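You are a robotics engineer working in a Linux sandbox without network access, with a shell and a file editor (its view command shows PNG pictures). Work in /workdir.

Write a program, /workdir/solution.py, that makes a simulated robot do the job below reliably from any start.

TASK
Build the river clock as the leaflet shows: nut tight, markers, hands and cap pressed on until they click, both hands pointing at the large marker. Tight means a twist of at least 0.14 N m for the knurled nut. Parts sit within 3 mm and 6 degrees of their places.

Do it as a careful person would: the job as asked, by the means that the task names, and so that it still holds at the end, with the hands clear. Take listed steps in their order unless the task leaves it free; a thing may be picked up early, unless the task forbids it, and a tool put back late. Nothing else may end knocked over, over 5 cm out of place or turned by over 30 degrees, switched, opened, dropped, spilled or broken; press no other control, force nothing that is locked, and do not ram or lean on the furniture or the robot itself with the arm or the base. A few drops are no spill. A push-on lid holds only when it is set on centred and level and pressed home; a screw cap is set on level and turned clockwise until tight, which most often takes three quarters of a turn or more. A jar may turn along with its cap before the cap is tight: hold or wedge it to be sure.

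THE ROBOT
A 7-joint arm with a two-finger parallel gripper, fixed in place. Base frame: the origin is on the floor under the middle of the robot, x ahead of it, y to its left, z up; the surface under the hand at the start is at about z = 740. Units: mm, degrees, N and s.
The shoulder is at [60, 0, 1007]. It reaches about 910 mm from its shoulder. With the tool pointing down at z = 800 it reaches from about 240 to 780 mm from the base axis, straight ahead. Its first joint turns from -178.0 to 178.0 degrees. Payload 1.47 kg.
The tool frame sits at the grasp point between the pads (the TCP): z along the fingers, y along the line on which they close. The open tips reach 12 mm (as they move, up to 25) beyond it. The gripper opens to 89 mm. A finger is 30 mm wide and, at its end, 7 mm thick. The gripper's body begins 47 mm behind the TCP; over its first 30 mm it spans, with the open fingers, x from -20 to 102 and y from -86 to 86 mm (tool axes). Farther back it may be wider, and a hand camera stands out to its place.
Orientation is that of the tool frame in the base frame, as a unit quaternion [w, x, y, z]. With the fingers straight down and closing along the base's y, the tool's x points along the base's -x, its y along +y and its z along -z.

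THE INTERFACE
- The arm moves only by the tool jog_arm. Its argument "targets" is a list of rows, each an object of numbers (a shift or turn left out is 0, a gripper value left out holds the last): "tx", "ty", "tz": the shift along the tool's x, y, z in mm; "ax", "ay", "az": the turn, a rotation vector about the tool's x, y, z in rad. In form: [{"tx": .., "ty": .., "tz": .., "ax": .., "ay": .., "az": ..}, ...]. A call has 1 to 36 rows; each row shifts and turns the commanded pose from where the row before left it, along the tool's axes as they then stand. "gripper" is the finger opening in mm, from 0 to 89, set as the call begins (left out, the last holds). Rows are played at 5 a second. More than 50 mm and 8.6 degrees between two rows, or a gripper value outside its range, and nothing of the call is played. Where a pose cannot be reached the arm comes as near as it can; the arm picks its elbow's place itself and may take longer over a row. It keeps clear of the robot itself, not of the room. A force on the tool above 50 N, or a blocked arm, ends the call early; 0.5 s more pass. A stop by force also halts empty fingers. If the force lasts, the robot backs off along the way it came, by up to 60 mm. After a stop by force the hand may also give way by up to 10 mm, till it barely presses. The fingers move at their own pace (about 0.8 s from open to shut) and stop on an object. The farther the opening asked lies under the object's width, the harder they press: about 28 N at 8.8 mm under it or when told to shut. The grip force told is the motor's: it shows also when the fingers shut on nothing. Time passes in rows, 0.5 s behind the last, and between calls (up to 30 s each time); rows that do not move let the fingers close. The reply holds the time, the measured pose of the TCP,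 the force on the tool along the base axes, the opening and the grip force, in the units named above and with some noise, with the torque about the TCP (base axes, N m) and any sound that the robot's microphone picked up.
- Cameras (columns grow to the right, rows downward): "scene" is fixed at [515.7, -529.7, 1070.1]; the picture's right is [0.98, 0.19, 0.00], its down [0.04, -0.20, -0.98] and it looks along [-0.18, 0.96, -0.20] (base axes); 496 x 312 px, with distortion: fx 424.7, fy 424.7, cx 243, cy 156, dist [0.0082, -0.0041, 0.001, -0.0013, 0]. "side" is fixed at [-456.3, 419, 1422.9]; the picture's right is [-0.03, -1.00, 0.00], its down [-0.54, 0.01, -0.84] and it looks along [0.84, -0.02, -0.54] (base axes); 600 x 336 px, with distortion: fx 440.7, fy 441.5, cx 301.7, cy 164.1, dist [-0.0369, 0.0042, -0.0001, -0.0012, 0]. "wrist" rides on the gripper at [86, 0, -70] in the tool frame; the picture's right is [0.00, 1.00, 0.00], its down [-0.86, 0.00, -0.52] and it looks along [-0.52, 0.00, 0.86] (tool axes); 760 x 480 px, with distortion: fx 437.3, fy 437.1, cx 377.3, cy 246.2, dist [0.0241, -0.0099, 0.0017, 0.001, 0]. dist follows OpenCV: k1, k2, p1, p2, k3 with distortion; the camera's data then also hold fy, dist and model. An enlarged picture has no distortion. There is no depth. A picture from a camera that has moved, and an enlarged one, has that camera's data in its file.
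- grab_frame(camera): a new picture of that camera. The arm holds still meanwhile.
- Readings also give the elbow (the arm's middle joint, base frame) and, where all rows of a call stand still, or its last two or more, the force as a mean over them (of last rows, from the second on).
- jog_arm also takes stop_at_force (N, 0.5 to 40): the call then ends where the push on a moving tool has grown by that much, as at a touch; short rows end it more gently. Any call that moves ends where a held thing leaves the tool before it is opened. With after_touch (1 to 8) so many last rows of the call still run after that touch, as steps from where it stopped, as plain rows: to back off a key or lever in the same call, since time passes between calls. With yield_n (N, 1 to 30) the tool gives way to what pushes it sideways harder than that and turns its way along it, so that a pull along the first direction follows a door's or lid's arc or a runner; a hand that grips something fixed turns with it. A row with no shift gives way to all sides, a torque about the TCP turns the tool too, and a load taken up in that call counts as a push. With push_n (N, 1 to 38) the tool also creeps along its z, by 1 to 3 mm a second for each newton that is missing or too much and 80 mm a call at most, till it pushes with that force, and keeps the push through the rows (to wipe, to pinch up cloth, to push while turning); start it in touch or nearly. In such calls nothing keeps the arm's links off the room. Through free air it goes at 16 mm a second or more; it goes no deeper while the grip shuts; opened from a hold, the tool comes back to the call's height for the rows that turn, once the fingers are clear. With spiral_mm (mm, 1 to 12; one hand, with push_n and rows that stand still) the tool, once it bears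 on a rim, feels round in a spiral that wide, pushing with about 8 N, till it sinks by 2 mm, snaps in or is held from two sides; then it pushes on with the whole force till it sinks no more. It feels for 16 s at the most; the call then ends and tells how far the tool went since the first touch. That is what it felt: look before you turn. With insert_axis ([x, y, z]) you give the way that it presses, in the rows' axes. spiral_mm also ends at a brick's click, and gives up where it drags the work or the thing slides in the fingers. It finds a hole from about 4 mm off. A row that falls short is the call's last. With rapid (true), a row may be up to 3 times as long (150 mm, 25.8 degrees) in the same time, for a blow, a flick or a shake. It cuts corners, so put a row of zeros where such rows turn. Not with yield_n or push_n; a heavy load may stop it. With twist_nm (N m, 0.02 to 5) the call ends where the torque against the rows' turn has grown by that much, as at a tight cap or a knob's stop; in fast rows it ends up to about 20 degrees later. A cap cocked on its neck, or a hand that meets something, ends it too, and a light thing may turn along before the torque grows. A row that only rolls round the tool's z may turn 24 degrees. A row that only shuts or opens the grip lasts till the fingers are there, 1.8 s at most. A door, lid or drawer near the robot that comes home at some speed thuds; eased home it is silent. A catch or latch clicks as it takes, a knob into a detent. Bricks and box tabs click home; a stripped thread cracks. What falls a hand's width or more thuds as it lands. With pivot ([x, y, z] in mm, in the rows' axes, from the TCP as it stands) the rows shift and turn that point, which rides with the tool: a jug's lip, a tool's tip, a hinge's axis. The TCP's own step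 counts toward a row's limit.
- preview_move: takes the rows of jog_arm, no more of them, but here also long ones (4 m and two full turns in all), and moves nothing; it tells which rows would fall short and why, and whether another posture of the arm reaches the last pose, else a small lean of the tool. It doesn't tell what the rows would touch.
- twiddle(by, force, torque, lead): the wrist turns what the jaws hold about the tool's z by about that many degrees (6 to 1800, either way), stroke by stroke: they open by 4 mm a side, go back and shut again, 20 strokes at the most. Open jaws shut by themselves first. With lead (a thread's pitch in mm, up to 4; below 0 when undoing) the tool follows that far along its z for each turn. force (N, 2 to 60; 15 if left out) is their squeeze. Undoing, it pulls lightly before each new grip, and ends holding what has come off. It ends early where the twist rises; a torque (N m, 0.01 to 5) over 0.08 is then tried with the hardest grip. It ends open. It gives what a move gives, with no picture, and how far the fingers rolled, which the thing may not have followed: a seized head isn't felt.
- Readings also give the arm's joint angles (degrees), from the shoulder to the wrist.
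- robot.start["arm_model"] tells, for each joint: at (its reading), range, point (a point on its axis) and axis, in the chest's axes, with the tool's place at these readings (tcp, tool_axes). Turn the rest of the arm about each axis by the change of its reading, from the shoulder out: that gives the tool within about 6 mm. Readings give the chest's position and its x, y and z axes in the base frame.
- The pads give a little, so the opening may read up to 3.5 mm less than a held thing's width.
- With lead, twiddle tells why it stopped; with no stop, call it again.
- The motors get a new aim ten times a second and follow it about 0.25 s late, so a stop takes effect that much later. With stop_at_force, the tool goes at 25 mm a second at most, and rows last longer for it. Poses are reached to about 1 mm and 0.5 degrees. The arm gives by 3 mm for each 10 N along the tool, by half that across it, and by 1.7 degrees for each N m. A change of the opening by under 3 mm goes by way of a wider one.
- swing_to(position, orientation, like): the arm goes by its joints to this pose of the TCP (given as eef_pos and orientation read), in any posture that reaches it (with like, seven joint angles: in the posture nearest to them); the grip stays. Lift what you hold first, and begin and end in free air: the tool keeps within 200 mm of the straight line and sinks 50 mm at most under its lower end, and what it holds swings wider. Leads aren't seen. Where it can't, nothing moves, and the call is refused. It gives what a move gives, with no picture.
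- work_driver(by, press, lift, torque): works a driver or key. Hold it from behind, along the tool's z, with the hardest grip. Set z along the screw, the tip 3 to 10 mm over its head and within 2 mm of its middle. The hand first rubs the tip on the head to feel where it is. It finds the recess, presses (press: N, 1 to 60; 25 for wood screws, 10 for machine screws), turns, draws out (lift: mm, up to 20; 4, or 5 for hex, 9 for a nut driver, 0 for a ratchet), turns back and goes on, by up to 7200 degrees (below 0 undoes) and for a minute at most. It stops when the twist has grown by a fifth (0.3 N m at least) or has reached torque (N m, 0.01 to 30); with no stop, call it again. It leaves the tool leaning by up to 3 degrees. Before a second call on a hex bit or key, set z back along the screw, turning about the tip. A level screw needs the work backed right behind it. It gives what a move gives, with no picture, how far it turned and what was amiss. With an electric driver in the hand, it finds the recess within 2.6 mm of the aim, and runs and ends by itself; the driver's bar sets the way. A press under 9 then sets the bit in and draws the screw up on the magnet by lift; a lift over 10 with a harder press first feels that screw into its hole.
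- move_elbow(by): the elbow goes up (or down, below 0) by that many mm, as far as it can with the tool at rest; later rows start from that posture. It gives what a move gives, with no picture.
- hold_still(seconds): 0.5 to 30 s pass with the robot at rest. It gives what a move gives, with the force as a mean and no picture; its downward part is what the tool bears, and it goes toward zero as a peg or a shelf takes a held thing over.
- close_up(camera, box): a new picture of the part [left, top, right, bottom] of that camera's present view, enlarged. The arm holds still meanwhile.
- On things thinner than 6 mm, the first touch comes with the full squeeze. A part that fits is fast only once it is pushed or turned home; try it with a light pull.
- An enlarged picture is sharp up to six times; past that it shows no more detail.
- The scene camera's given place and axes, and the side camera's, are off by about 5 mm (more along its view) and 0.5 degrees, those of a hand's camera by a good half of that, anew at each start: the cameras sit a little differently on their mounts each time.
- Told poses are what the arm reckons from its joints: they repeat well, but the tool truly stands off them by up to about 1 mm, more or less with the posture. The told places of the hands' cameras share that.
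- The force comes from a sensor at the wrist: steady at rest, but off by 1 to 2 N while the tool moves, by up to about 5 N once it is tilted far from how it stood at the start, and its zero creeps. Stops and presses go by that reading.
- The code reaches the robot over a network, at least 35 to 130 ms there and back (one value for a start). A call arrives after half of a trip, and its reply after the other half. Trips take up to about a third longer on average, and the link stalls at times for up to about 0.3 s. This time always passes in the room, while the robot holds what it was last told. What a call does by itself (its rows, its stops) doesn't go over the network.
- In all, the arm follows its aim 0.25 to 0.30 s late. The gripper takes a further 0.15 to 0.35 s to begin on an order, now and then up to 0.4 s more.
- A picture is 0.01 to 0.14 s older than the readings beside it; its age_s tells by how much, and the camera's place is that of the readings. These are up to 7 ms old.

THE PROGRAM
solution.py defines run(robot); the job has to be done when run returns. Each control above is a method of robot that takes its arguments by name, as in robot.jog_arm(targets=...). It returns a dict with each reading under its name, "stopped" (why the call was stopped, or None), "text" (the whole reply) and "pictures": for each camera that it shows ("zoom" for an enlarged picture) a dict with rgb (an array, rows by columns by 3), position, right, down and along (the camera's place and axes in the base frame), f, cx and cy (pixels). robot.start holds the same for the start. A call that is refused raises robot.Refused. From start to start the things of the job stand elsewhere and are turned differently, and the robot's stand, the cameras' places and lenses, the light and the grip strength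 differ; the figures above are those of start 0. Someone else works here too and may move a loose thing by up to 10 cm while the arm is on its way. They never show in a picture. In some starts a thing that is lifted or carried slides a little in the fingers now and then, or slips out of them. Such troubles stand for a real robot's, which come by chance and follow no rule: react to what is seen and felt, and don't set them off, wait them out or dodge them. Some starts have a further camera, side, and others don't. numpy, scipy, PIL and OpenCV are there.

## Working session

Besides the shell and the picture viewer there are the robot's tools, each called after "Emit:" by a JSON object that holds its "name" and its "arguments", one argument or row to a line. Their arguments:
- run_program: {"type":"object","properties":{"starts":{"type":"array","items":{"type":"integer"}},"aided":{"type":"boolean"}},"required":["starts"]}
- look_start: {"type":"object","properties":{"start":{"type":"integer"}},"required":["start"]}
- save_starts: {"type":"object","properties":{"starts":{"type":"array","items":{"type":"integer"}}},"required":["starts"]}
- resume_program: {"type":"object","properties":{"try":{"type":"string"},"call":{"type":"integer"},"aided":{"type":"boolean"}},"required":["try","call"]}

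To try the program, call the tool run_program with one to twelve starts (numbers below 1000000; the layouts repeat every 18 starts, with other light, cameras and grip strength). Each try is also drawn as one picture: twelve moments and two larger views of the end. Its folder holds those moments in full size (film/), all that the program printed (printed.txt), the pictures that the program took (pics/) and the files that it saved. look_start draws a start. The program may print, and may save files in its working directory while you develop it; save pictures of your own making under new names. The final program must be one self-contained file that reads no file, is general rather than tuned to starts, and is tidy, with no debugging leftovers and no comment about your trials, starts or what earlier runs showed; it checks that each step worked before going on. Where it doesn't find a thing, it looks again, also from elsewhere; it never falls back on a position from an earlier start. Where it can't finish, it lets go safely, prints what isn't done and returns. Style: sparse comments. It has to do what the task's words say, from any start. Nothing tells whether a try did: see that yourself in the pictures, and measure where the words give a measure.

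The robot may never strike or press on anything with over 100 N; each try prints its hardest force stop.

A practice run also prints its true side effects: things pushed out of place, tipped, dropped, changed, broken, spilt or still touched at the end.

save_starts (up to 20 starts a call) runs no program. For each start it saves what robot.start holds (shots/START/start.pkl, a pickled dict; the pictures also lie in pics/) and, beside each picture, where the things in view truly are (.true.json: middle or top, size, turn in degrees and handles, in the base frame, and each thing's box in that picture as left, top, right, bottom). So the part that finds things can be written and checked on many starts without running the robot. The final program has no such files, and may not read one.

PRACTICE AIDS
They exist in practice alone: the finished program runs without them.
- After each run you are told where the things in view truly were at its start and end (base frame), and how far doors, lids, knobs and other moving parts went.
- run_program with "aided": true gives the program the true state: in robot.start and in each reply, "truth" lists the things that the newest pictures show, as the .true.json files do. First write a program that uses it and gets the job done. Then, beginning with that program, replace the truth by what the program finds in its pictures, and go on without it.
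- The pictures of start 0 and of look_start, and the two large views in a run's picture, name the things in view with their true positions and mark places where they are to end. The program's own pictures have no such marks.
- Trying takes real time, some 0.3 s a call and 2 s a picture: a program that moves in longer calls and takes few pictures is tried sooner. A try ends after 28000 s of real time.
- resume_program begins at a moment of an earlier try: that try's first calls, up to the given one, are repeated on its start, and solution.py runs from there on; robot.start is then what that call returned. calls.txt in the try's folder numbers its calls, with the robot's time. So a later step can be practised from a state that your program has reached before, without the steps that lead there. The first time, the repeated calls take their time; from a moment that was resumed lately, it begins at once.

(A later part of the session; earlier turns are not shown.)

```bash
cd /workdir; cat src/a_core.py src/b_edge.py src/c_map.py
```

```text
"""Builds the river clock: movement, face, washer, nut, markers, hour hand, minute hand, cap."""
import math
from collections import namedtuple
from functools import partial
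from itertools import islice, product

import cv2
import numpy as np
from scipy import ndimage
from scipy.optimize import least_squares
from scipy.spatial.transform import Rotation

UP = np.array([0., 0., 1.])
TABLE = 740.


class Trouble(Exception):
    pass


def rot(axis, deg):
    return Rotation.from_rotvec(np.asarray(axis, float) * math.radians(deg)).as_matrix()


def rot_z(deg):
    return rot(UP, deg)


def heading(deg):
    return np.array([math.cos(math.radians(deg)), math.sin(math.radians(deg)), 0.])


def bearing(v):
    return math.degrees(math.atan2(v[1], v[0]))


def wrap(deg, period=360.):
    return (deg + period / 2) % period - period / 2


def unit(v):
    return v / np.linalg.norm(v, axis=-1, keepdims=True)


def apart(a, b):
    return np.linalg.norm((a - b)[..., :2], axis=-1)


def at_height(point, z):
    return np.array([point[0], point[1], z], float)


def ramp(values, low, high):
    return np.clip((values - low) / (high - low), 0, 1)


class View:
    """A picture with its camera; mount is the correction of the camera's place (mm) and turn (degrees)."""

    def __init__(self, pic, tool, mount):
        self.rgb = np.ascontiguousarray(pic['rgb'], np.float32)
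        self.tone = cv2.GaussianBlur(np.log(self.rgb + 20), (0, 0), .8)
        self.told = (np.array(pic['position'], float),
                     Rotation.from_matrix(np.array([pic['right'], pic['down'], pic['along']], float).T).as_matrix())
        self.f = np.array([pic['f'], pic.get('fy', pic['f'])], float)
        self.c = np.array([pic['cx'], pic['cy']], float)
        self.dist = np.array(pic.get('dist', [0] * 5), float)
        self.size = np.array(self.rgb.shape[1::-1])
        self.tool = tool
        self.correct(mount)

    def correct(self, mount):
        pos, axes = self.told
        self.pos = pos + axes @ mount[:3]
        self.axes = axes @ rot(mount[3:], 1)

    def project(self, points):
        q = (np.asarray(points) - self.pos) @ self.axes
        depth = np.maximum(q[..., 2], 1.)
        x, y = np.clip(q[..., 0] / depth, -1.6, 1.6), np.clip(q[..., 1] / depth, -1.6, 1.6)
        k1, k2, p1, p2, k3 = self.dist
        r2 = x * x + y * y
        gain = 1 + r2 * (k1 + r2 * (k2 + r2 * k3))
        return self.c + self.f * np.stack([x * gain + 2 * p1 * x * y + p2 * (r2 + 2 * x * x),
                                           y * gain + 2 * p2 * x * y + p1 * (r2 + 2 * y * y)], -1)

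    def scale(self, point):
        return self.f[0] / max((point - self.pos) @ self.axes[:, 2], 1.)

    def inside(self, pixels, margin=0.):
        return np.all((pixels >= margin) & (pixels <= self.size - 1 - margin), axis=-1)

    def sample(self, pixels, image):
        pixels = np.asarray(pixels, np.float32)
        return cv2.remap(image, pixels[..., 0], pixels[..., 1], cv2.INTER_LINEAR, borderMode=cv2.BORDER_REPLICATE)


# Edge models are rows of a point and the edge's direction there.

def line(a, b, spacing):
    a, b = np.array(a, float), np.array(b, float)
    n = max(2, int(np.linalg.norm(b - a) / spacing))
    return np.hstack([a + (b - a) * ((np.arange(n) + .5) / n)[:, None], np.tile(unit(b - a), (n, 1))])


def chain(corners, z, spacing):
    return np.vstack([line((*a, z), (*b, z), spacing) for a, b in zip(corners, corners[1:])])


def ring(radius, z, spacing=.7, centre=(0., 0.)):
    a = np.linspace(0, 2 * np.pi, max(10, int(6 * radius / spacing)), endpoint=False)
    c, s = np.cos(a), np.sin(a)
    return np.stack([centre[0] + radius * c, centre[1] + radius * s, 0 * a + z, -s, c, 0 * a], 1)


def placed(edges, pos, axes):
    return np.hstack([edges[:, :3] @ axes.T + pos, edges[:, 3:] @ axes.T])


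def turned(sections, extra=(), spacing=.7):
    """The edges that an eye sees of a part made of (radius, bottom, top) cylinders."""
    def model(eye):
        edges = list(extra)
        for radius, low, high in sections:
            edges += [ring(radius, z, spacing) for z in (low, high)]
            if math.hypot(*eye[:2]) > 2 * radius:
                for side in (-1, 1):
                    foot = radius * heading(bearing(eye) + side * math.degrees(math.acos(radius / math.hypot(*eye[:2]))))
                    edges.append(line(foot + low * UP, foot + high * UP, spacing))
        edges = np.vstack(edges)
        points = edges[:, :3]
        rays = eye - points + 1e-6
        nearest = -(points[:, :2] * rays[:, :2]).sum(1) / (rays[:, :2] ** 2).sum(1)
        seen = np.ones(len(edges), bool)
        for radius, low, high in sections:
            ends = np.sort([(z - points[:, 2]) / rays[:, 2] for z in (low + .05, high - .05)], axis=0).clip(0, 1)
            closest = points + np.clip(nearest, *ends)[:, None] * rays
            seen &= (ends[1] <= ends[0]) | (np.hypot(*closest[:, :2].T) > radius - .01)
        return edges[seen]
    return model


def find_edges(view, edges, reach):
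    """For each model point: the picture's edge across it, the normal there and the edge's strength."""
    pixels = view.project(edges[:, :3])
    along = view.project(edges[:, :3] + .2 * edges[:, 3:]) - pixels + 1e-9
    normals = unit(along[:, ::-1] * [1, -1])
    span = max(reach * view.scale(edges[:, :3].mean(0)), 1.5)
    steps = np.arange(-math.ceil(2 * span) - 4, math.ceil(2 * span) + 5) / 2
    strip = view.sample(pixels[:, None] + steps[:, None] * normals[:, None], view.tone)
    strength = np.linalg.norm(ndimage.gaussian_filter1d(strip, 1.5, axis=1, order=1), axis=2)
    peak = (strength >= np.roll(strength, 1, 1)) & (strength > np.roll(strength, -1, 1)) & (np.abs(steps) <= span)
    best = np.clip(np.argmax(peak * np.sqrt(strength) * np.exp(-(steps / span) ** 2), 1), 1, len(steps) - 2)
    rows = np.arange(len(edges))
    low, top, high = (strength[rows, best + k] for k in (-1, 0, 1))
    offset = steps[best] + .25 * np.clip((high - low) / np.maximum(2 * top - low - high, 1e-9), -1, 1)
    return pixels + offset[:, None] * normals, normals, top * peak[rows, best] * view.inside(pixels, 3)


Fit = namedtuple('Fit', 'pos axes share')


def fit_edges(views, model, pos, axes, spread, reaches=(2.5, 1.2, .6, .4), frame=np.eye(3)):
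    """Shift and turn a model, by about spread (mm and degrees along frame), onto the edges in the pictures."""
    spread = np.array(spread, float)
    free = np.eye(6)[spread > 0] * spread

    def pose(x):
        change = x @ free
        return pos + frame @ change[:3], rot(frame @ change[3:], 1) @ axes

    x = np.zeros(len(free))
    for reach in reaches:
        p, r = pose(x)
        marks = []
        for view in views:
            edges = model((view.pos - p) @ r)
            found, normals, strength = find_edges(view, placed(edges, p, r), reach)
            weight = np.sqrt(np.minimum(strength / (np.percentile(strength, 60) + 1e-6), 1))
            marks.append((view, edges[:, :3], found, normals / view.scale(p), weight, strength))

        def offsets(y):
            q, s = pose(y)
            return np.concatenate([((v.project(e @ s.T + q) - f) * n).sum(1) for v, e, f, n, _, _ in marks])

        weights = np.concatenate([m[4] for m in marks])
        x = least_squares(lambda y: np.r_[offsets(y) * weights, y * reach / 4], x, loss='cauchy', f_scale=reach / 4, max_nfev=8).x
    strength = np.concatenate([m[5] for m in marks])
    grain = max(.25, .7 / views[0].scale(pos))
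    good = (np.abs(offsets(x)) < grain) * ramp(strength, .004, .012)
    return Fit(*pose(x), float(good.mean()))


def tip_reach(width):
    return math.sqrt(55. ** 2 - (width / 2 - 9) ** 2) - 30.


def clear_of_fingers(view):
    mask = np.ones(view.rgb.shape[:2], np.uint8)
    pos, axes, width = view.tool
    for side in (-1, 1):
        for thickness, start in ((8, 1), (15, -10), (22, -36)):
            corners = np.array([(x, side * (width / 2 + y), tip_reach(width) + z)
                                for x in (-15.5, 15.5) for y in (-1, thickness) for z in (start, -60)])
            cv2.fillConvexPoly(mask, cv2.convexHull(view.project(pos + corners @ axes.T).astype(np.int32)), 0)
    return cv2.erode(mask, np.ones((7, 7), np.uint8)).astype(np.float32)


def bench_colour(view):
    """Logarithm of the commonest warm colour in the picture."""
    logs = np.log(cv2.GaussianBlur(view.rgb, (0, 0), 1.5)[::4, ::4].reshape(-1, 3) + 4)
    logs = logs[logs[:, 0] - logs[:, 2] >= min(.3, np.percentile(logs[:, 0] - logs[:, 2], 90))]
    colour = np.median(logs, 0)
    for _ in range(4):
        off = logs - colour
        off = np.abs(off - .7 * off.mean(1, keepdims=True)).max(1)
        colour = np.median(logs[off <= max(.09, off.min())], 0)
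    if colour[0] > math.log(252):
        colour[0] = max(colour[0], colour[1] + .28)
    return colour


def tints(view, colour):
    """Brightness, green over red and blue over green against the bench, and what is burnt out."""
    rgb = cv2.GaussianBlur(view.rgb, (0, 0), .8)
    (r, g, b), burnt = np.moveaxis(np.log(rgb + 4) - colour.astype(np.float32), 2, 0), ramp(rgb, 244, 252)
    # A burnt-out channel is taken to be as strong as it would be on wood.
    g = g + burnt[..., 1] * np.maximum(b - .07 - g, 0)
    r = r + burnt[..., 0] * np.maximum(g - .11 * ramp(g, .15, .35) - r, 0)
    return np.dstack([(r + g + b) / 3, g - r, b - g, burnt[..., 2]])


def light(t):
    return t[..., 0]


def bench(t):
    return ramp(np.hypot(t[..., 1], .6 * t[..., 2]), .08, .04)


def pale(t):
    return ramp(t[..., 1], .025, .06) * ramp(t[..., 2], .3, .2) * ramp(t[..., 0], .03, .22)


def walnut(t):
    return ramp(t[..., 2] - t[..., 1], .08, .13) * ramp(t[..., 1], .15, .08)


def grey(t):
    return ramp(t[..., 1], .1, .18) * ramp(t[..., 2], .1, .22) * ramp(t[..., 2], .75, .55)


def black(t):
    return grey(t) * ramp(t[..., 0], .25, .05)


def white(t):
    return np.max([grey(t) * ramp(t[..., 0], 0., .25), ramp(t[..., 0], .55, .7), t[..., 3]], 0)


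def red(t):
    return ramp(t[..., 1], -.14, -.25)


def blue(t):
    return ramp(t[..., 1] + t[..., 2], .8, 1.05) * ramp(t[..., 1], .35, .55)


def brass(t):
    return ramp(t[..., 2], -.1, -.3)


def shiny(t):
    return np.maximum(brass(t), ramp(t[..., 1], .14, .22) * ramp(t[..., 0], .2, .4))


def wooden(t):
    return np.maximum(bench(t), pale(t)) * (1 - shiny(t))


def box(x0, x1, y0, y1):
    return lambda x, y: (x >= x0) & (x <= x1) & (y >= y0) & (y <= y1)


def band(inner, outer, centres=((0., 0.),)):
    return lambda x, y: np.any([np.abs(np.hypot(x - c[0], y - c[1]) - (inner + outer) / 2) <= (outer - inner) / 2 for c in centres], 0)


def rim(x0, x1, y0, y1, gap, width):
    return lambda x, y: (box(x0 - gap - width, x1 + gap + width, y0 - gap - width, y1 + gap + width)(x, y)
                         & ~box(x0 - gap, x1 + gap, y0 - gap, y1 + gap)(x, y))


def grid(centre, half, step, z):
    x, y = np.meshgrid(*[np.arange(-half, half + step / 2, step)] * 2)
    return np.dstack([x + centre[0], y + centre[1], np.full_like(x, z, float)])


Pattern = namedtuple('Pattern', 'size period terms')


class Survey:
    """Pictures of the bench, laid onto level planes to search them for patterns of (colour, region, weight) terms."""

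    def __init__(self, views, colour=None):
        self.views = views
        self.tints = [tints(v, bench_colour(v) if colour is None else colour) for v in views]
        self.clear = [clear_of_fingers(v) for v in views]

    def shares(self, colours, points):
        """How much of each colour the points show, trusting steep views most."""
        total, sums = 1e-9, [0] * len(colours)
        for view, tint, clear in zip(self.views, self.tints, self.clear):
            pixels = view.project(points)
            weight = (view.sample(pixels, clear) > .99) * view.inside(pixels, 1) * unit(view.pos - points)[..., 2] ** 6
            sample = view.sample(pixels, tint)
            total, sums = total + weight, [s + colour(sample) * weight for s, colour in zip(sums, colours)]
        return [(s / total).astype(np.float32) for s in sums]

    def scores(self, pattern, points, yaws):
        step = points[0, 1, 0] - points[0, 0, 0]
        colours = list(dict.fromkeys(term[0] for term in pattern.terms))
        shares = self.shares(colours, points)
        x, y = np.meshgrid(*[np.arange(-round(pattern.size / step), round(pattern.size / step) + 1) * step] * 2)
        best, turn = np.full(points.shape[:2], -9.), np.zeros(points.shape[:2])
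        for yaw in yaws:
            c, s, _ = heading(yaw)
            score = 0
            for share, colour in zip(shares, colours):
                masks = [(region(c * x + s * y, c * y - s * x), weight) for kind, region, weight in pattern.terms if kind is colour]
                kernel = sum(mask * weight / max(mask.sum(), 1) for mask, weight in masks).astype(np.float32)
                score = score + cv2.filter2D(share, -1, kernel, borderType=cv2.BORDER_CONSTANT)
            best, turn = np.maximum(best, score), np.where(score > best, yaw, turn)
        return best, turn

    def near(self, pattern, centre, reach, step, yaws):
        """Score, place and yaw of the best match within reach of centre."""
        points = grid(centre, pattern.size + reach, step, centre[2])
        score, yaw = self.scores(pattern, points, yaws)
        at = np.unravel_index(np.argmax(np.where(apart(points, centre) <= reach, score, -9)), score.shape)
        return float(score[at]), points[at], float(yaw[at])

    def find(self, pattern, centre, reach, step):
        turn = min(pattern.period, math.degrees(1.5 * step / pattern.size))
        _, pos, yaw = self.near(pattern, centre, reach, step, np.arange(0, pattern.period, turn))
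        return self.near(pattern, pos, 2.5 * step, step / 3, yaw + turn * np.linspace(-1, 1, 9))

    def peaks(self, pattern, points, allowed, least, spacing, most):
        """Scores and places of a round pattern, best first."""
        score, found = np.where(allowed, self.scores(pattern, points, [0])[0], -9), []
        while score.max() > least and len(found) < most:
            found.append((score.max(), points[np.unravel_index(score.argmax(), score.shape)]))
            score[apart(points, found[-1][1]) < spacing] = -9
        return found
```

```bash
cd /workdir; cat src/d_parts.py
```

```text
DOTS = np.array([62 * heading(a) for a in (30, 60, 120, 150, 210, 240, 300, 330)])
REST_TURN = -12
CORNERS = ((1, 1), (-1, 1), (-1, -1), (1, -1))


def river(x, y):
    return (np.hypot(x, y) < 82) & (np.abs(y - 24.5 * np.sin(x / 39)) < 14)


def hand_pattern(tip):
    def body(x, y, grown=0):
        return band(0, 7 + grown)(x, y) | box(0, tip - 5 + 2 * grown, -3 - grown, 3 + grown)(x, y)
    return Pattern(tip + 14, 360, [(pale, band(3.5, 7), .45), (pale, box(8, tip - 12, -3, 3), .3), (pale, box(tip - 16, tip - 6, -2, 2), .25),
                                   (pale, lambda x, y: body(x, y, 8) & ~body(x, y, 4), -1.2),
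                                   (pale, box(tip + 1, tip + 9, -2, 2), -.3), (brass, body, -.5)])


PATTERNS = {
    'jig': Pattern(150, 360, [(red, box(-38, 38, -88, -75), .4), (pale, box(-98, 98, -70, 98), .4), (bench, rim(-100, 100, -95, 100, 2, 10), .2)]),
    'leaflet': Pattern(252, 360, [(white, box(-208, 208, 1, 9), .45), (bench, box(-208, 208, -11, -2), .25),
                                  (bench, lambda x, y: box(213, 250, -4, 5)(np.abs(x), y), .15),
                                  (white, lambda x, y: box(170, 208, 1, 9)(np.abs(x), y), .15)]),
    'face': Pattern(100, 360, [(blue, river, .5), (walnut, lambda x, y: (np.hypot(x, y) < 82) & (y > -72) & (np.abs(y) > 42), .5),
                               (walnut, lambda x, y: (np.hypot(x, y) < 96) & ((np.hypot(x, y) > 87) | (y < -76)), -.4)]),
    'dots': Pattern(72, 360, [(light, band(0, 2, DOTS), 1), (light, band(3.5, 6, DOTS), -1)]),
    'twelve': Pattern(86, 360, [(light, band(4.4, 5.5, [(0, 62)]), -1), (light, band(7, 9, [(0, 62)]), 1), (walnut, box(-18, 18, 76, 82), 1)]),
    'block': Pattern(115, 180, [(pale, box(-99, 99, -21, 21), 1), (pale, rim(-100, 100, -22, 22, 2, 10), -1.5)]),
    'movement': Pattern(62, 90, [(black, box(-27, 27, -27, 27), .6), (wooden, rim(-28, 28, -28, 28, 1, 7), .2),
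                                 (wooden, rim(-28, 28, -28, 28, 8, 8), .2)]),
    'washer': Pattern(20, 1, [(grey, band(7.5, 11.5), 1), (grey, band(0, 3.5), -.4), (grey, band(15, 20), -.5), (wooden, band(15, 20), .2)]),
    'hub': Pattern(16, 1, [(pale, band(3.5, 6.5), 1), (pale, band(11, 15), -1.3), (brass, band(0, 7), -.5)]),
    'hour hand': hand_pattern(38),
    'minute hand': hand_pattern(51),
}

SHAFT = [(5, 33, 43.5), (3, 45, 54), (2, 54, 63), (1.1, 63, 68)]
STACK = [(12.5, 32, 34), (11, 34, 43), (8, 45.7, 53.7), (7, 54.7, 62.7)]


def movement_edges(eye):
    """The shaft and the case's silhouette."""
    sides = [placed(line((28, -23, 0), (28, 23, 0), 1.), UP * z, rot_z(a)) for a in (0, 90, 180, 270)
             for z, facing in ((.7, eye[2] < 0), (17., eye[2] > 18)) if (eye @ heading(a) > 28) != facing]
    return turned(SHAFT, sides, .5)(eye)


def jig_edges(_):
    bracket = [(13.7, 29.7), (13.7, 37.7), (37.7, 37.7), (37.7, 13.7), (29.7, 13.7)]
    return np.vstack([chain([(a * x, b * y) for x, y in bracket], 6, 1.5) for a, b in CORNERS]
                     + [ring(7, 17.5, 1.5, (50 * a, 50 * b)) for a, b in CORNERS])


# tips: how far above the part's foot the finger tips take it; lumps: convex pieces that make up its body.
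Shape = namedtuple('Shape', 'width height tips edges lumps')


def drums(sections):
    return [np.vstack([ring(radius, z, 1.5)[:, :3] for z in (low, high)]) for radius, low, high in sections]


def round_shape(height, tips, sections, *extra):
    return Shape(2 * max(s[0] for s in sections), height, tips, turned(sections, extra), drums([*sections, (1, 0, height)]))


def hand_shape(radius, bore, root, shoulder, tip):
    hub, blade = [(radius, 0, 7.9)], [(radius, root), shoulder, (tip, 0), (shoulder[0], -shoulder[1]), (radius, -root)]
    below, above = (turned(hub, [ring(bore, end), chain(blade, side, 1.)]) for end, side in ((0, 0), (8, 2)))
    return Shape(2 * radius, 8, 1.5, lambda eye: (above if eye[2] > 1 else below)(eye),
                 drums(hub) + [np.array([(x, y, z) for x, y in blade for z in (0, 2)])])


SHAPES = {
    'movement': Shape(56, 18, 8, movement_edges, drums([(5, 18, 45)] + SHAFT[1:3]) + [np.array(list(product((-27, 27), (-27, 27), (0, 18))))]),
    'bush': round_shape(20, 3, [(5, 0, 20)]),
    'washer': round_shape(2, -4.5, [(12.5, 0, 2)], ring(5.5, 2)),
    'nut': round_shape(9, 2, [(11, 0, 9)], ring(5.2, 9)),
    'small marker': round_shape(17, 9, [(3.8, .5, 7), (6, 7, 16.1)], ring(5.2, 17)),
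    'large marker': round_shape(17, 9, [(5.8, .5, 7), (8, 7, 16.1)], ring(7.2, 17)),
    'cap': round_shape(9, 1.5, [(6, 0, 7.7)], ring(4.85, 9), ring(6, 4.1), ring(1.4, 0)),
    'hour hand': hand_shape(8, 3.3, 4, (26.6, 5), 38),
    'minute hand': hand_shape(7, 2.3, 2.9, (36, 3.4), 51),
}
SHAPES['stud'] = SHAPES['large marker']
STUDS = ('small marker', 'large marker', 'cap')
BRASS = STUDS + ('nut',)
HANDS = ('hour hand', 'minute hand')

# Obstacles are upright prisms: x, y, half length, half width, corner radius, height.
SOLIDS = {
    'jig': [(0, 3, 100, 97.5, 0, 0), (0, -81.5, 40, 6.5, 0, 27)] + [(50 * a, 50 * b, 0, 0, 7, 18) for a, b in CORNERS]
           + [(26 * a, 26 * b, 12, 12, 0, 6) for a, b in CORNERS],
    'leaflet': [(0, 99 + 3.4 * k, 211.5, 100 - 3.4 * k, 0, 13.4 * (k + 1)) for k in range(20)],
    'block': [(0, 0, 101, 23, 0, 17)],
    'rest': [(-40, 0, 8, 60, 0, 24), (40, 0, 8, 60, 0, 24), (0, 0, 32, 12, 0, 12)],
    'face': [(0, 0, 0, 0, 85, 14)],
    'movement': [(0, 0, 28, 28, 0, 18), (0, 0, 0, 0, 6, 74)],
    'hour hand': [(0, 0, 0, 0, 8, 8), (21, 0, 17, 5, 0, 2)],
    'minute hand': [(0, 0, 0, 0, 7, 8), (27, 0, 24, 4, 0, 2)],
}


class Thing:
    """pos is the middle of the foot; the axes' z runs from foot to top and their x along a hand's blade."""

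    def __init__(self, kind, pos, axes=np.eye(3)):
        self.kind, self.pos, self.axes = kind, np.array(pos, float), axes
        self.fitted = False

    @property
    def yaw(self):
        return bearing(self.axes[:, 0])

    @property
    def middle(self):
        return self.pos + self.axes[:, 2] * SHAPES[self.kind].height / 2

    @property
    def standing(self):
        return self.axes[2, 2] > .995

    @property
    def lies(self):
        return abs(self.axes[2, 2]) < .6

    @property
    def leans(self):
        return .6 <= abs(self.axes[2, 2]) <= .995

    @property
    def lumps(self):
        return [self.pos + lump @ self.axes.T for lump in SHAPES[self.kind].lumps]

    @property
    def depth(self):
        """From the middle down to the lowest point."""
        return self.middle[2] - np.vstack(self.lumps)[:, 2].min()

    @property
    def top(self):
        return np.vstack(self.lumps)[:, 2].max()

    def spot(self, x, y, z=0.):
        return self.pos + self.axes @ [x, y, z]

    def solids(self):
        """Rows of x, y, yaw, half length, half width, corner radius, top."""
        if not self.standing:
            outlines = [(cv2.minAreaRect(lump[:, :2].astype(np.float32)), lump[:, 2].max()) for lump in self.lumps]
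            return [(*centre, yaw, size[0] / 2, size[1] / 2, 0, top) for (centre, size, yaw), top in outlines]
        prisms = SOLIDS.get(self.kind) or [(0, 0, 0, 0, SHAPES[self.kind].width / 2, SHAPES[self.kind].height)]
        return [(*self.spot(x, y)[:2], self.yaw, *size, self.pos[2] + top) for x, y, *size, top in prisms]


def rest_of(face):
    return Thing('rest', at_height(face.pos, TABLE), rot_z(face.yaw + REST_TURN))


def gaps(things, points):
    """For each point and solid: the level distance between them, and how far the point lies under the solid's top."""
    x, y, yaw, length, width, radius, top = np.array([s for thing in things for s in thing.solids()]).T
    c, s = np.cos(np.radians(yaw)), np.sin(np.radians(yaw))
    dx, dy = points[:, :1] - x, points[:, 1:2] - y
    along, across = np.abs(c * dx + s * dy) - length, np.abs(c * dy - s * dx) - width
    distance = np.hypot(np.maximum(along, 0), np.maximum(across, 0)) + np.minimum(np.maximum(along, across), 0) - radius
    return distance, top - points[:, 2:]


def touches(thing, points, margin=10.):
    distance, depth = gaps([thing], points)
    return bool(((distance < margin) & (depth > -margin / 2)).any())


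def shell(xs, ys, zs, step):
    points = np.stack(np.meshgrid(*[np.linspace(a, b, 1 + math.ceil((b - a) / step)) for a, b in (xs, ys, zs)]), -1).reshape(-1, 3)
    return points[((points == points.min(0)) | (points == points.max(0))).any(1)]


BODY = np.vstack([shell((-20, 37), (-52, 52), (-150, -48), 21), shell((37, 110), (-45, 45), (-102, -62), 21),
                  shell((-56, -20), (-25, 25), (-124, -87), 25), shell((-45, 45), (-45, 45), (-300, -150), 45)])


def tool_points(width):
    tip = tip_reach(width)
    knuckle = min(52, 86 - width / 2)
    section = [(0, tip), (3.5, tip), (7, tip), (7, tip - 9), (14, tip - 10), (14, tip - 22), (14, tip - 35), (30, tip - 42),
               (knuckle, -44), (knuckle, -60)]
    return np.vstack([BODY, [(x, side * (width / 2 + y), z) for x in np.linspace(-15, 15, 7) for y, z in section for side in (-1, 1)]])


# Parts are searched for in pictures at a quarter of their size: brass ones by their colour, the others by their edges.

def silhouette(view, lumps, corner, size):
    canvas = np.zeros(size, np.uint8)
    for lump in lumps:
        cv2.fillConvexPoly(canvas, cv2.convexHull(((view.project(lump) - corner) * 4).astype(np.int32)), 255, cv2.LINE_8, 4)
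    return canvas / np.float32(255)


def brass_mask(view, place, others=()):
    """1 on brass, -1 off it, and little on the other lumps."""
    logs = np.log(cv2.GaussianBlur(view.rgb, (0, 0), 2)[::4, ::4] + 4)
    yellow = logs @ np.float32([.3, .7, -1])
    mask = ramp(yellow - np.median(yellow), .2, .5)
    reach = 2 * int(2 * view.scale(place)) + 1
    glare = ramp(logs[..., 1] - np.median(logs[..., 1]), .3, .5) * ramp(logs[..., 1], 5.1, 5.3)
    mask = 2 * np.maximum(mask, glare * cv2.dilate(mask, np.ones((reach, reach), np.uint8))) - 1
    return np.minimum(mask, 1 - .85 * silhouette(view, others, 0, mask.shape))


def edge_field(view, place, others=()):
    """Cosine and sine of twice the edges' direction; 0 where there are none and on the other lumps."""
    down, right = np.gradient(cv2.GaussianBlur(view.tone, (0, 0), 1.2), axis=(0, 1))
    field = ((right + 1j * down) ** 2).sum(2)
    field /= np.abs(field) + .02 ** 2
    parts = [cv2.GaussianBlur(part.astype(np.float32), (0, 0), .8 * view.scale(place))[::4, ::4] for part in (field.real, field.imag)]
    return [part * (1 - silhouette(view, others, 0, part.shape)) for part in parts]


def shift_to_best(views, responses, guess, reach, rises):
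    places = np.vstack([grid(guess.middle, reach, reach / 24, guess.middle[2] + rise) for rise in rises])
    score = sum(view.sample(view.project(places) / 4, response) for view, response in zip(views, responses)) / len(views)
    guess.pos = guess.pos + places[np.unravel_index(score.argmax(), score.shape)] - guess.middle
    return float(score.max())


def match_outline(views, masks, guess, reach, rises, least=.5):
    """Shift a part to where its outline covers most brass; gives that area in mm2, or 0 if it is too small a share."""
    lumps, responses, areas = guess.lumps, [], []
    for view, mask in zip(views, masks):
        anchor = view.project(guess.middle)
        half = int(np.abs(view.project(np.vstack(lumps)) - anchor).max() / 4) + 2
        kernel = silhouette(view, lumps, anchor - 4 * half, (2 * half + 1,) * 2) * np.float32(16 / view.scale(guess.middle) ** 2)
        responses.append(cv2.filter2D(mask, -1, kernel, borderType=cv2.BORDER_CONSTANT))
        areas.append(kernel.sum())
    covered = shift_to_best(views, responses, guess, reach, rises)
    return covered * (covered > least * np.mean(areas))


def match_edges(views, fields, guess, reach, rises):
    """Shift a part to where its edges run along those of the pictures; gives how well they do."""
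    responses = []
    for view, field in zip(views, fields):
        edges = placed(SHAPES[guess.kind].edges((view.pos - guess.pos) @ guess.axes), guess.pos, guess.axes)
        pixels = view.project(edges[:, :3])
        along = np.angle((view.project(edges[:, :3] + .2 * edges[:, 3:]) - pixels) @ [1, 1j])
        cells = np.rint((pixels - view.project(guess.middle)) / 4).astype(int)
        half = np.abs(cells).max()
        kernel = np.zeros((2 * half + 1,) * 2, np.complex64)
        np.add.at(kernel, tuple(cells.T[::-1] + half), -np.exp(2j * along) / len(cells))
        responses.append(sum(cv2.filter2D(f, -1, k.copy(), borderType=cv2.BORDER_CONSTANT) for f, k in zip(field, (kernel.real, kernel.imag))))
    return shift_to_best(views, responses, guess, reach, rises)


def attitudes(kind):
    """Groups of the ways that such a part may be turned, each with whether it rests like that on a level floor."""
    def turns(tilts, step, spins=(0,)):
        return [rot_z(yaw) @ rot([0, 1, 0], tilt) @ rot_z(spin) for tilt in tilts for yaw in range(0, 360, step) for spin in spins]

    if kind in HANDS:
        return [(turns([0], 5), True), (turns([180], 5), True), (turns([90], 8, (-80, 80)), False),
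                (turns([20], 45, range(0, 360, 10)), False), (turns([160], 90, range(0, 360, 10)), False)]
    if kind == 'movement':
        return [(turns([0], 360, range(0, 90, 5)), True), (turns([14], 45, range(0, 90, 10)), False),
                (turns([30], 45, range(0, 90, 10)), False), (turns([90, 106], 10), False)]
    groups = [(turns([0], 360), True), (turns([20, 40], 30), False), (turns([60, 75], 20), False)]
    if kind != 'washer':
        groups.append((turns([90], 15), True))
    if kind in STUDS:
        groups.append((turns([180], 360), True))
    return groups


def resting(kind, axes, place, floor):
    thing = Thing(kind, np.zeros(3), axes)
    thing.pos = at_height(place, floor + thing.depth) - thing.middle
    return thing


def refine(views, thing, at_rest):
    """Fit the part to the edges in the pictures; gives the share of them that is found, or 0 if that is too small."""
    shape = SHAPES[thing.kind]
    wide = min(1, shape.width / 20) if thing.kind in BRASS else 1
    spread = [2, 2, .7, 0, 0, 6 * (thing.lies or thing.kind in HANDS + ('movement',))] if at_rest else [3, 3, 3, 8, 8, 6]
    for reaches in [(4 * wide, 2.5 * wide, 1.2)] * (not at_rest) + [(2.5 * wide, 1.2, .6, .4)]:
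        thing.pos, thing.axes, share = fit_edges(views, shape.edges, thing.pos, thing.axes, spread, reaches)
    if thing.standing:
        thing.axes = rot_z(thing.yaw)
    return share * (share > (.48 if thing.kind == 'movement' else .56 if at_rest else .75))


def identify(views, kinds, place, floors, reach, rises, others):
    """The part near the place, or None. It stands on one of the floors, or lies or leans on the first or as far over it as it rises."""
    brass = kinds[0] in BRASS
    images, matches = [(brass_mask if brass else edge_field)(view, place, others) for view in views], []
    match = partial(match_outline if brass else match_edges, views, images, reach=reach)
    for kind in kinds:
        for group, at_rest in attitudes(kind):
            for floor in floors if group[0][2, 2] == 1 else floors[:1]:
                guesses = [resting(kind, axes, place, floor) for axes in group]
                ranked = sorted(((match(g, rises=[0] if at_rest else rises), g, at_rest) for g in guesses), key=lambda m: -m[0])
                matches += [m for m in ranked[:1 if at_rest or brass else 2] if m[0] > 0]
    matches = sorted(matches, key=lambda m: -m[0] * (1 + .15 * m[2]))[:8]
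    best, found = 0, None
    for score, thing, at_rest in matches:
        share = refine(views, thing, at_rest)
        merit = share + brass * score / max(m[0] for m in matches) + at_rest * (.07 + .05 * thing.standing)
        if share and merit > best:
            best, found = merit, thing
    return found
```

```bash
cd /workdir; cat src/e_arm.py; tail -n +160 src/c_map.py
```

```text
def upright(yaw, lean=0.):
    """Tool pointing down with its camera toward yaw; lean swings the fingers toward that side."""
    return rot_z(yaw) @ np.diag([1., -1., -1.]) @ rot([0, 1, 0], lean)


def yaw_and_lean(axes):
    yaw = bearing(axes[:, 1]) + 90
    return yaw, math.degrees(math.atan2(axes[:, 2] @ heading(yaw), -axes[2, 2]))


def sideways(yaw, dip, side):
    """Tool pointing along yaw, dipped, closing up and down; camera on its left (side 1) or right."""
    z = heading(yaw) * math.cos(math.radians(dip)) - UP * math.sin(math.radians(dip))
    x = side * heading(yaw + 90)
    return np.array([x, np.cross(z, x), z]).T


class Kinematics:
    def __init__(self, start):
        model = start['arm_model']
        chest, origin = np.array(start['chest axes'], float).T, np.array(start['chest position'], float)
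        self.zero, self.limits = np.array(model['at'], float), np.array(model['range'], float)
        self.points = np.array(model['point']) @ chest.T + origin
        self.axes = unit(np.array(model['axis']) @ chest.T)
        self.tcp = chest @ model['tcp'] + origin
        self.tool = Rotation.from_matrix(chest @ np.array(model['tool_axes']).T).as_matrix()
        self.cross = [np.cross(np.eye(3), a) for a in self.axes]
        self.shoulder = self.points[1]

    def forward(self, joints):
        turn, shift, points, axes = np.eye(3), np.zeros(3), np.zeros((7, 3)), np.zeros((7, 3))
        for i, a in enumerate(np.radians(joints - self.zero)):
            points[i], axes[i], k = turn @ self.points[i] + shift, turn @ self.axes[i], self.cross[i]
            turn = turn @ (np.eye(3) + math.sin(a) * k + (1 - math.cos(a)) * k @ k)
            shift = points[i] - turn @ self.points[i]
        return turn @ self.tcp + shift, turn @ self.tool, points, axes

    def solve(self, pos, axes, seed):
        """Joint angles near the seed with the elbow up, or None."""
        joints = np.array(seed, float)
        for step in range(45):
            p, r, points, directions = self.forward(joints)
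            error = np.r_[(pos - p) / 300, Rotation.from_matrix(axes @ r.T).as_rotvec()]
            if step > 8 and np.abs(error).max() < 1e-3:
                return joints
            jac = np.vstack([np.cross(directions, p - points).T / 300, directions.T])
            inverse = jac.T @ np.linalg.inv(jac @ jac.T + 1e-4 * np.eye(6))
            change = inverse @ error
            if step < 12:
                change -= (np.eye(7) - inverse @ jac)[2] * math.radians(joints[2]) * .7
            change *= min(1., .4 / max(np.abs(change).max(), 1e-9))
            joints = np.clip(joints + np.degrees(change), self.limits[:, 0] + 6, self.limits[:, 1] - 6)
        return None

    def azimuth(self, pos):
        return bearing(pos - self.shoulder)

    def posture(self, pos, axes):
        azimuth = self.azimuth(pos - 200 * axes[:, 2])
        if abs(axes[2, 1]) < .5:
            return self.solve(pos, axes, [azimuth, 10, 0, 100, 0, 60, wrap(azimuth - yaw_and_lean(axes)[0])])
        across = wrap(bearing(axes[:, 2]) - azimuth)
        side = np.sign(np.cross(axes[:, 2], axes[:, 0])[2])
        return self.solve(pos, axes, [azimuth, 30, 0, 130, math.copysign(180 - abs(across), across), 75, 80 * side])

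    def margin(self, poses):
        """How far the joints stay from their limits and from a stretched elbow along a path."""
        joints, least = self.posture(*poses[0]), 99
        for pose in poses[1:]:
            before, joints = joints, None if joints is None else self.solve(*pose, joints)
            if joints is None or np.abs(joints - before).max() > 45:
                return -1
            least = min(least, *(joints - self.limits[:, 0]), *(self.limits[:, 1] - joints), joints[3] - 30)
        return least

    def reaches(self, pos, axes):
        return self.posture(pos + 20 * heading(self.azimuth(pos)), axes) is not None


class Arm:
    def __init__(self, robot):
        self.robot, self.kin = robot, Kinematics(robot.start)
        self.mount = np.zeros(6)
        self.sounds = ''
        self.read(robot.start)
        self.aim = self.pos, self.axes
        self.zero()
        self.lens = self.look()
        self.lens_place = (self.lens.pos - self.pos) @ self.axes, self.axes.T @ self.lens.axes

    def read(self, reply):
        w, x, y, z = reply['orientation']
        self.pos, self.axes = np.array(reply['eef_pos'], float), Rotation.from_quat([x, y, z, w]).as_matrix()
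        self.force = np.array(reply.get('mean force', reply['wrist_force']), float)
        self.torque = np.array(reply['torque'], float)
        self.width, self.joints = reply['grip_width'], np.array(reply['joint angles'], float)
        self.sounds += str(reply.get('heard') or '')
        self.reply = reply

    def zero(self):
        """Count forces and sounds from now."""
        self.unloaded, self.sounds = (self.force, self.torque), ''

    @property
    def push(self):
        return self.force[2] - self.unloaded[0][2]

    @property
    def twist(self):
        return self.torque[2] - self.unloaded[1][2]

    def snapped(self):
        return self.sounds.rfind('snap') > self.sounds.rfind('pop')

    def rows(self, poses, step, turn):
        rows, (p, r) = [], self.aim
        for pos, axes in poses:
            spin = Rotation.from_matrix(r.T @ axes).as_rotvec()
            n = max(1, math.ceil(max(np.linalg.norm(pos - p) / step, np.degrees(np.linalg.norm(spin)) / turn)))
            for _ in range(n):
                rows.append(dict(zip(('tx', 'ty', 'tz', 'ax', 'ay', 'az'), map(float, np.r_[(pos - p) @ r, spin] / n))))
                r = r @ Rotation.from_rotvec(spin / n).as_matrix()
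            p = pos
        return rows, (np.array(p, float), r)

    def jog(self, poses, step=45., turn=8.5, rest=0, **options):
        """Straight lines through the poses; False if the arm stopped or fell short."""
        rows, self.aim = self.rows(poses, step, turn)
        rows += [{'tx': 0.}] * rest
        for first in range(0, len(rows), 36):
            self.read(self.robot.jog_arm(targets=rows[first:first + 36], **options))
            if self.reply['stopped'] or 'out of reach' in self.reply['text']:
                self.aim = self.pos, self.axes
                return False
        return True

    def feel(self, poses, force, step=4., **options):
        """Go down through the poses until something lasting is in the way; gives how far short the tool stays."""
        self.zero()
        end = poses[-1][0][2]
        for _ in range(3):
            before = self.pos[2]
            ahead = [pose for pose in poses[:-1] if pose[0][2] < before] + poses[-1:]
            if (self.jog(ahead, step, stop_at_force=force, **options) or 'force' not in str(self.reply['stopped'])
                    or self.push > 1.5 or before - self.pos[2] < 1 or self.pos[2] < end + 3.5):
                break
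        return self.pos[2] - end

    def can_follow(self, poses):
        reply = self.robot.preview_move(targets=self.rows(poses, 500, 90)[0])
        return 'every row is in reach' in reply['text']

    def roll(self, angle, lead=0., turn=24., **options):
        """Turn about the fingers, anticlockwise from above, following a thread of that pitch."""
        pos, axes = self.aim
        poses = [(pos - axes[:, 2] * lead * angle * s / 360, axes @ rot_z(-angle * s)) for s in np.linspace(0, 1, 1 + math.ceil(abs(angle) / 23.5))[1:]]
        return self.jog(poses, turn=turn, **options)

    def true_up(self):
        """In free air: let the reckoned aim follow the readings, as the robot's own aim drifts from it."""
        pos, axes = self.aim
        self.aim = pos + .7 * (self.pos - pos), Rotation.from_rotvec(.4 * Rotation.from_matrix(self.axes @ axes.T).as_rotvec()).as_matrix() @ axes

    def move(self, pos, axes=None, **options):
        return self.jog([(np.array(pos, float), self.aim[1] if axes is None else axes)], **options)

    def rise(self, height, **options):
        return self.move(self.aim[0] + height * UP, **options)

    def grip(self, width, rest=1):
        self.jog([], rest=rest, gripper=float(np.clip(width, 0, 89)))
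        return self.width

    def swing(self, pos, axes):
        joints = self.kin.posture(pos, axes)
        if joints is None:
            return False
        x, y, z, w = Rotation.from_matrix(axes).as_quat()
        try:
            self.read(self.robot.swing_to(position=[float(v) for v in pos], orientation=[float(v) for v in (w, x, y, z)],
                                          like=[float(v) for v in joints]))
        except self.robot.Refused:
            return False
        self.aim = self.pos, self.axes
        return not self.reply['stopped']

    def look(self):
        return View(self.robot.grab_frame(camera='wrist')['pictures']['wrist'], (self.pos, self.axes, self.width), self.mount)

    def close_up(self, point, half):
        """Enlarged picture that holds a ball of that radius round the point."""
        lens = self.lens
        lens.told = self.pos + self.axes @ self.lens_place[0], self.axes @ self.lens_place[1]
        lens.correct(self.mount)
        span = np.minimum(np.array([lens.size[0] / lens.size[1], 1.]) * half * lens.scale(point), lens.size / 2)
        centre = np.clip(lens.project(point), span, lens.size - span)
        return self.enlarge(centre, span)

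    def enlarge(self, centre, span):
        reply = self.robot.close_up(camera='wrist', box=[int(round(v)) for v in np.r_[centre - span, centre + span]])
        return View(reply['pictures']['zoom'], (self.pos, self.axes, self.width), self.mount)
        while score.max() > least and len(found) < most:
            found.append((score.max(), points[np.unravel_index(score.argmax(), score.shape)]))
            score[apart(points, found[-1][1]) < spacing] = -9
        return found
```

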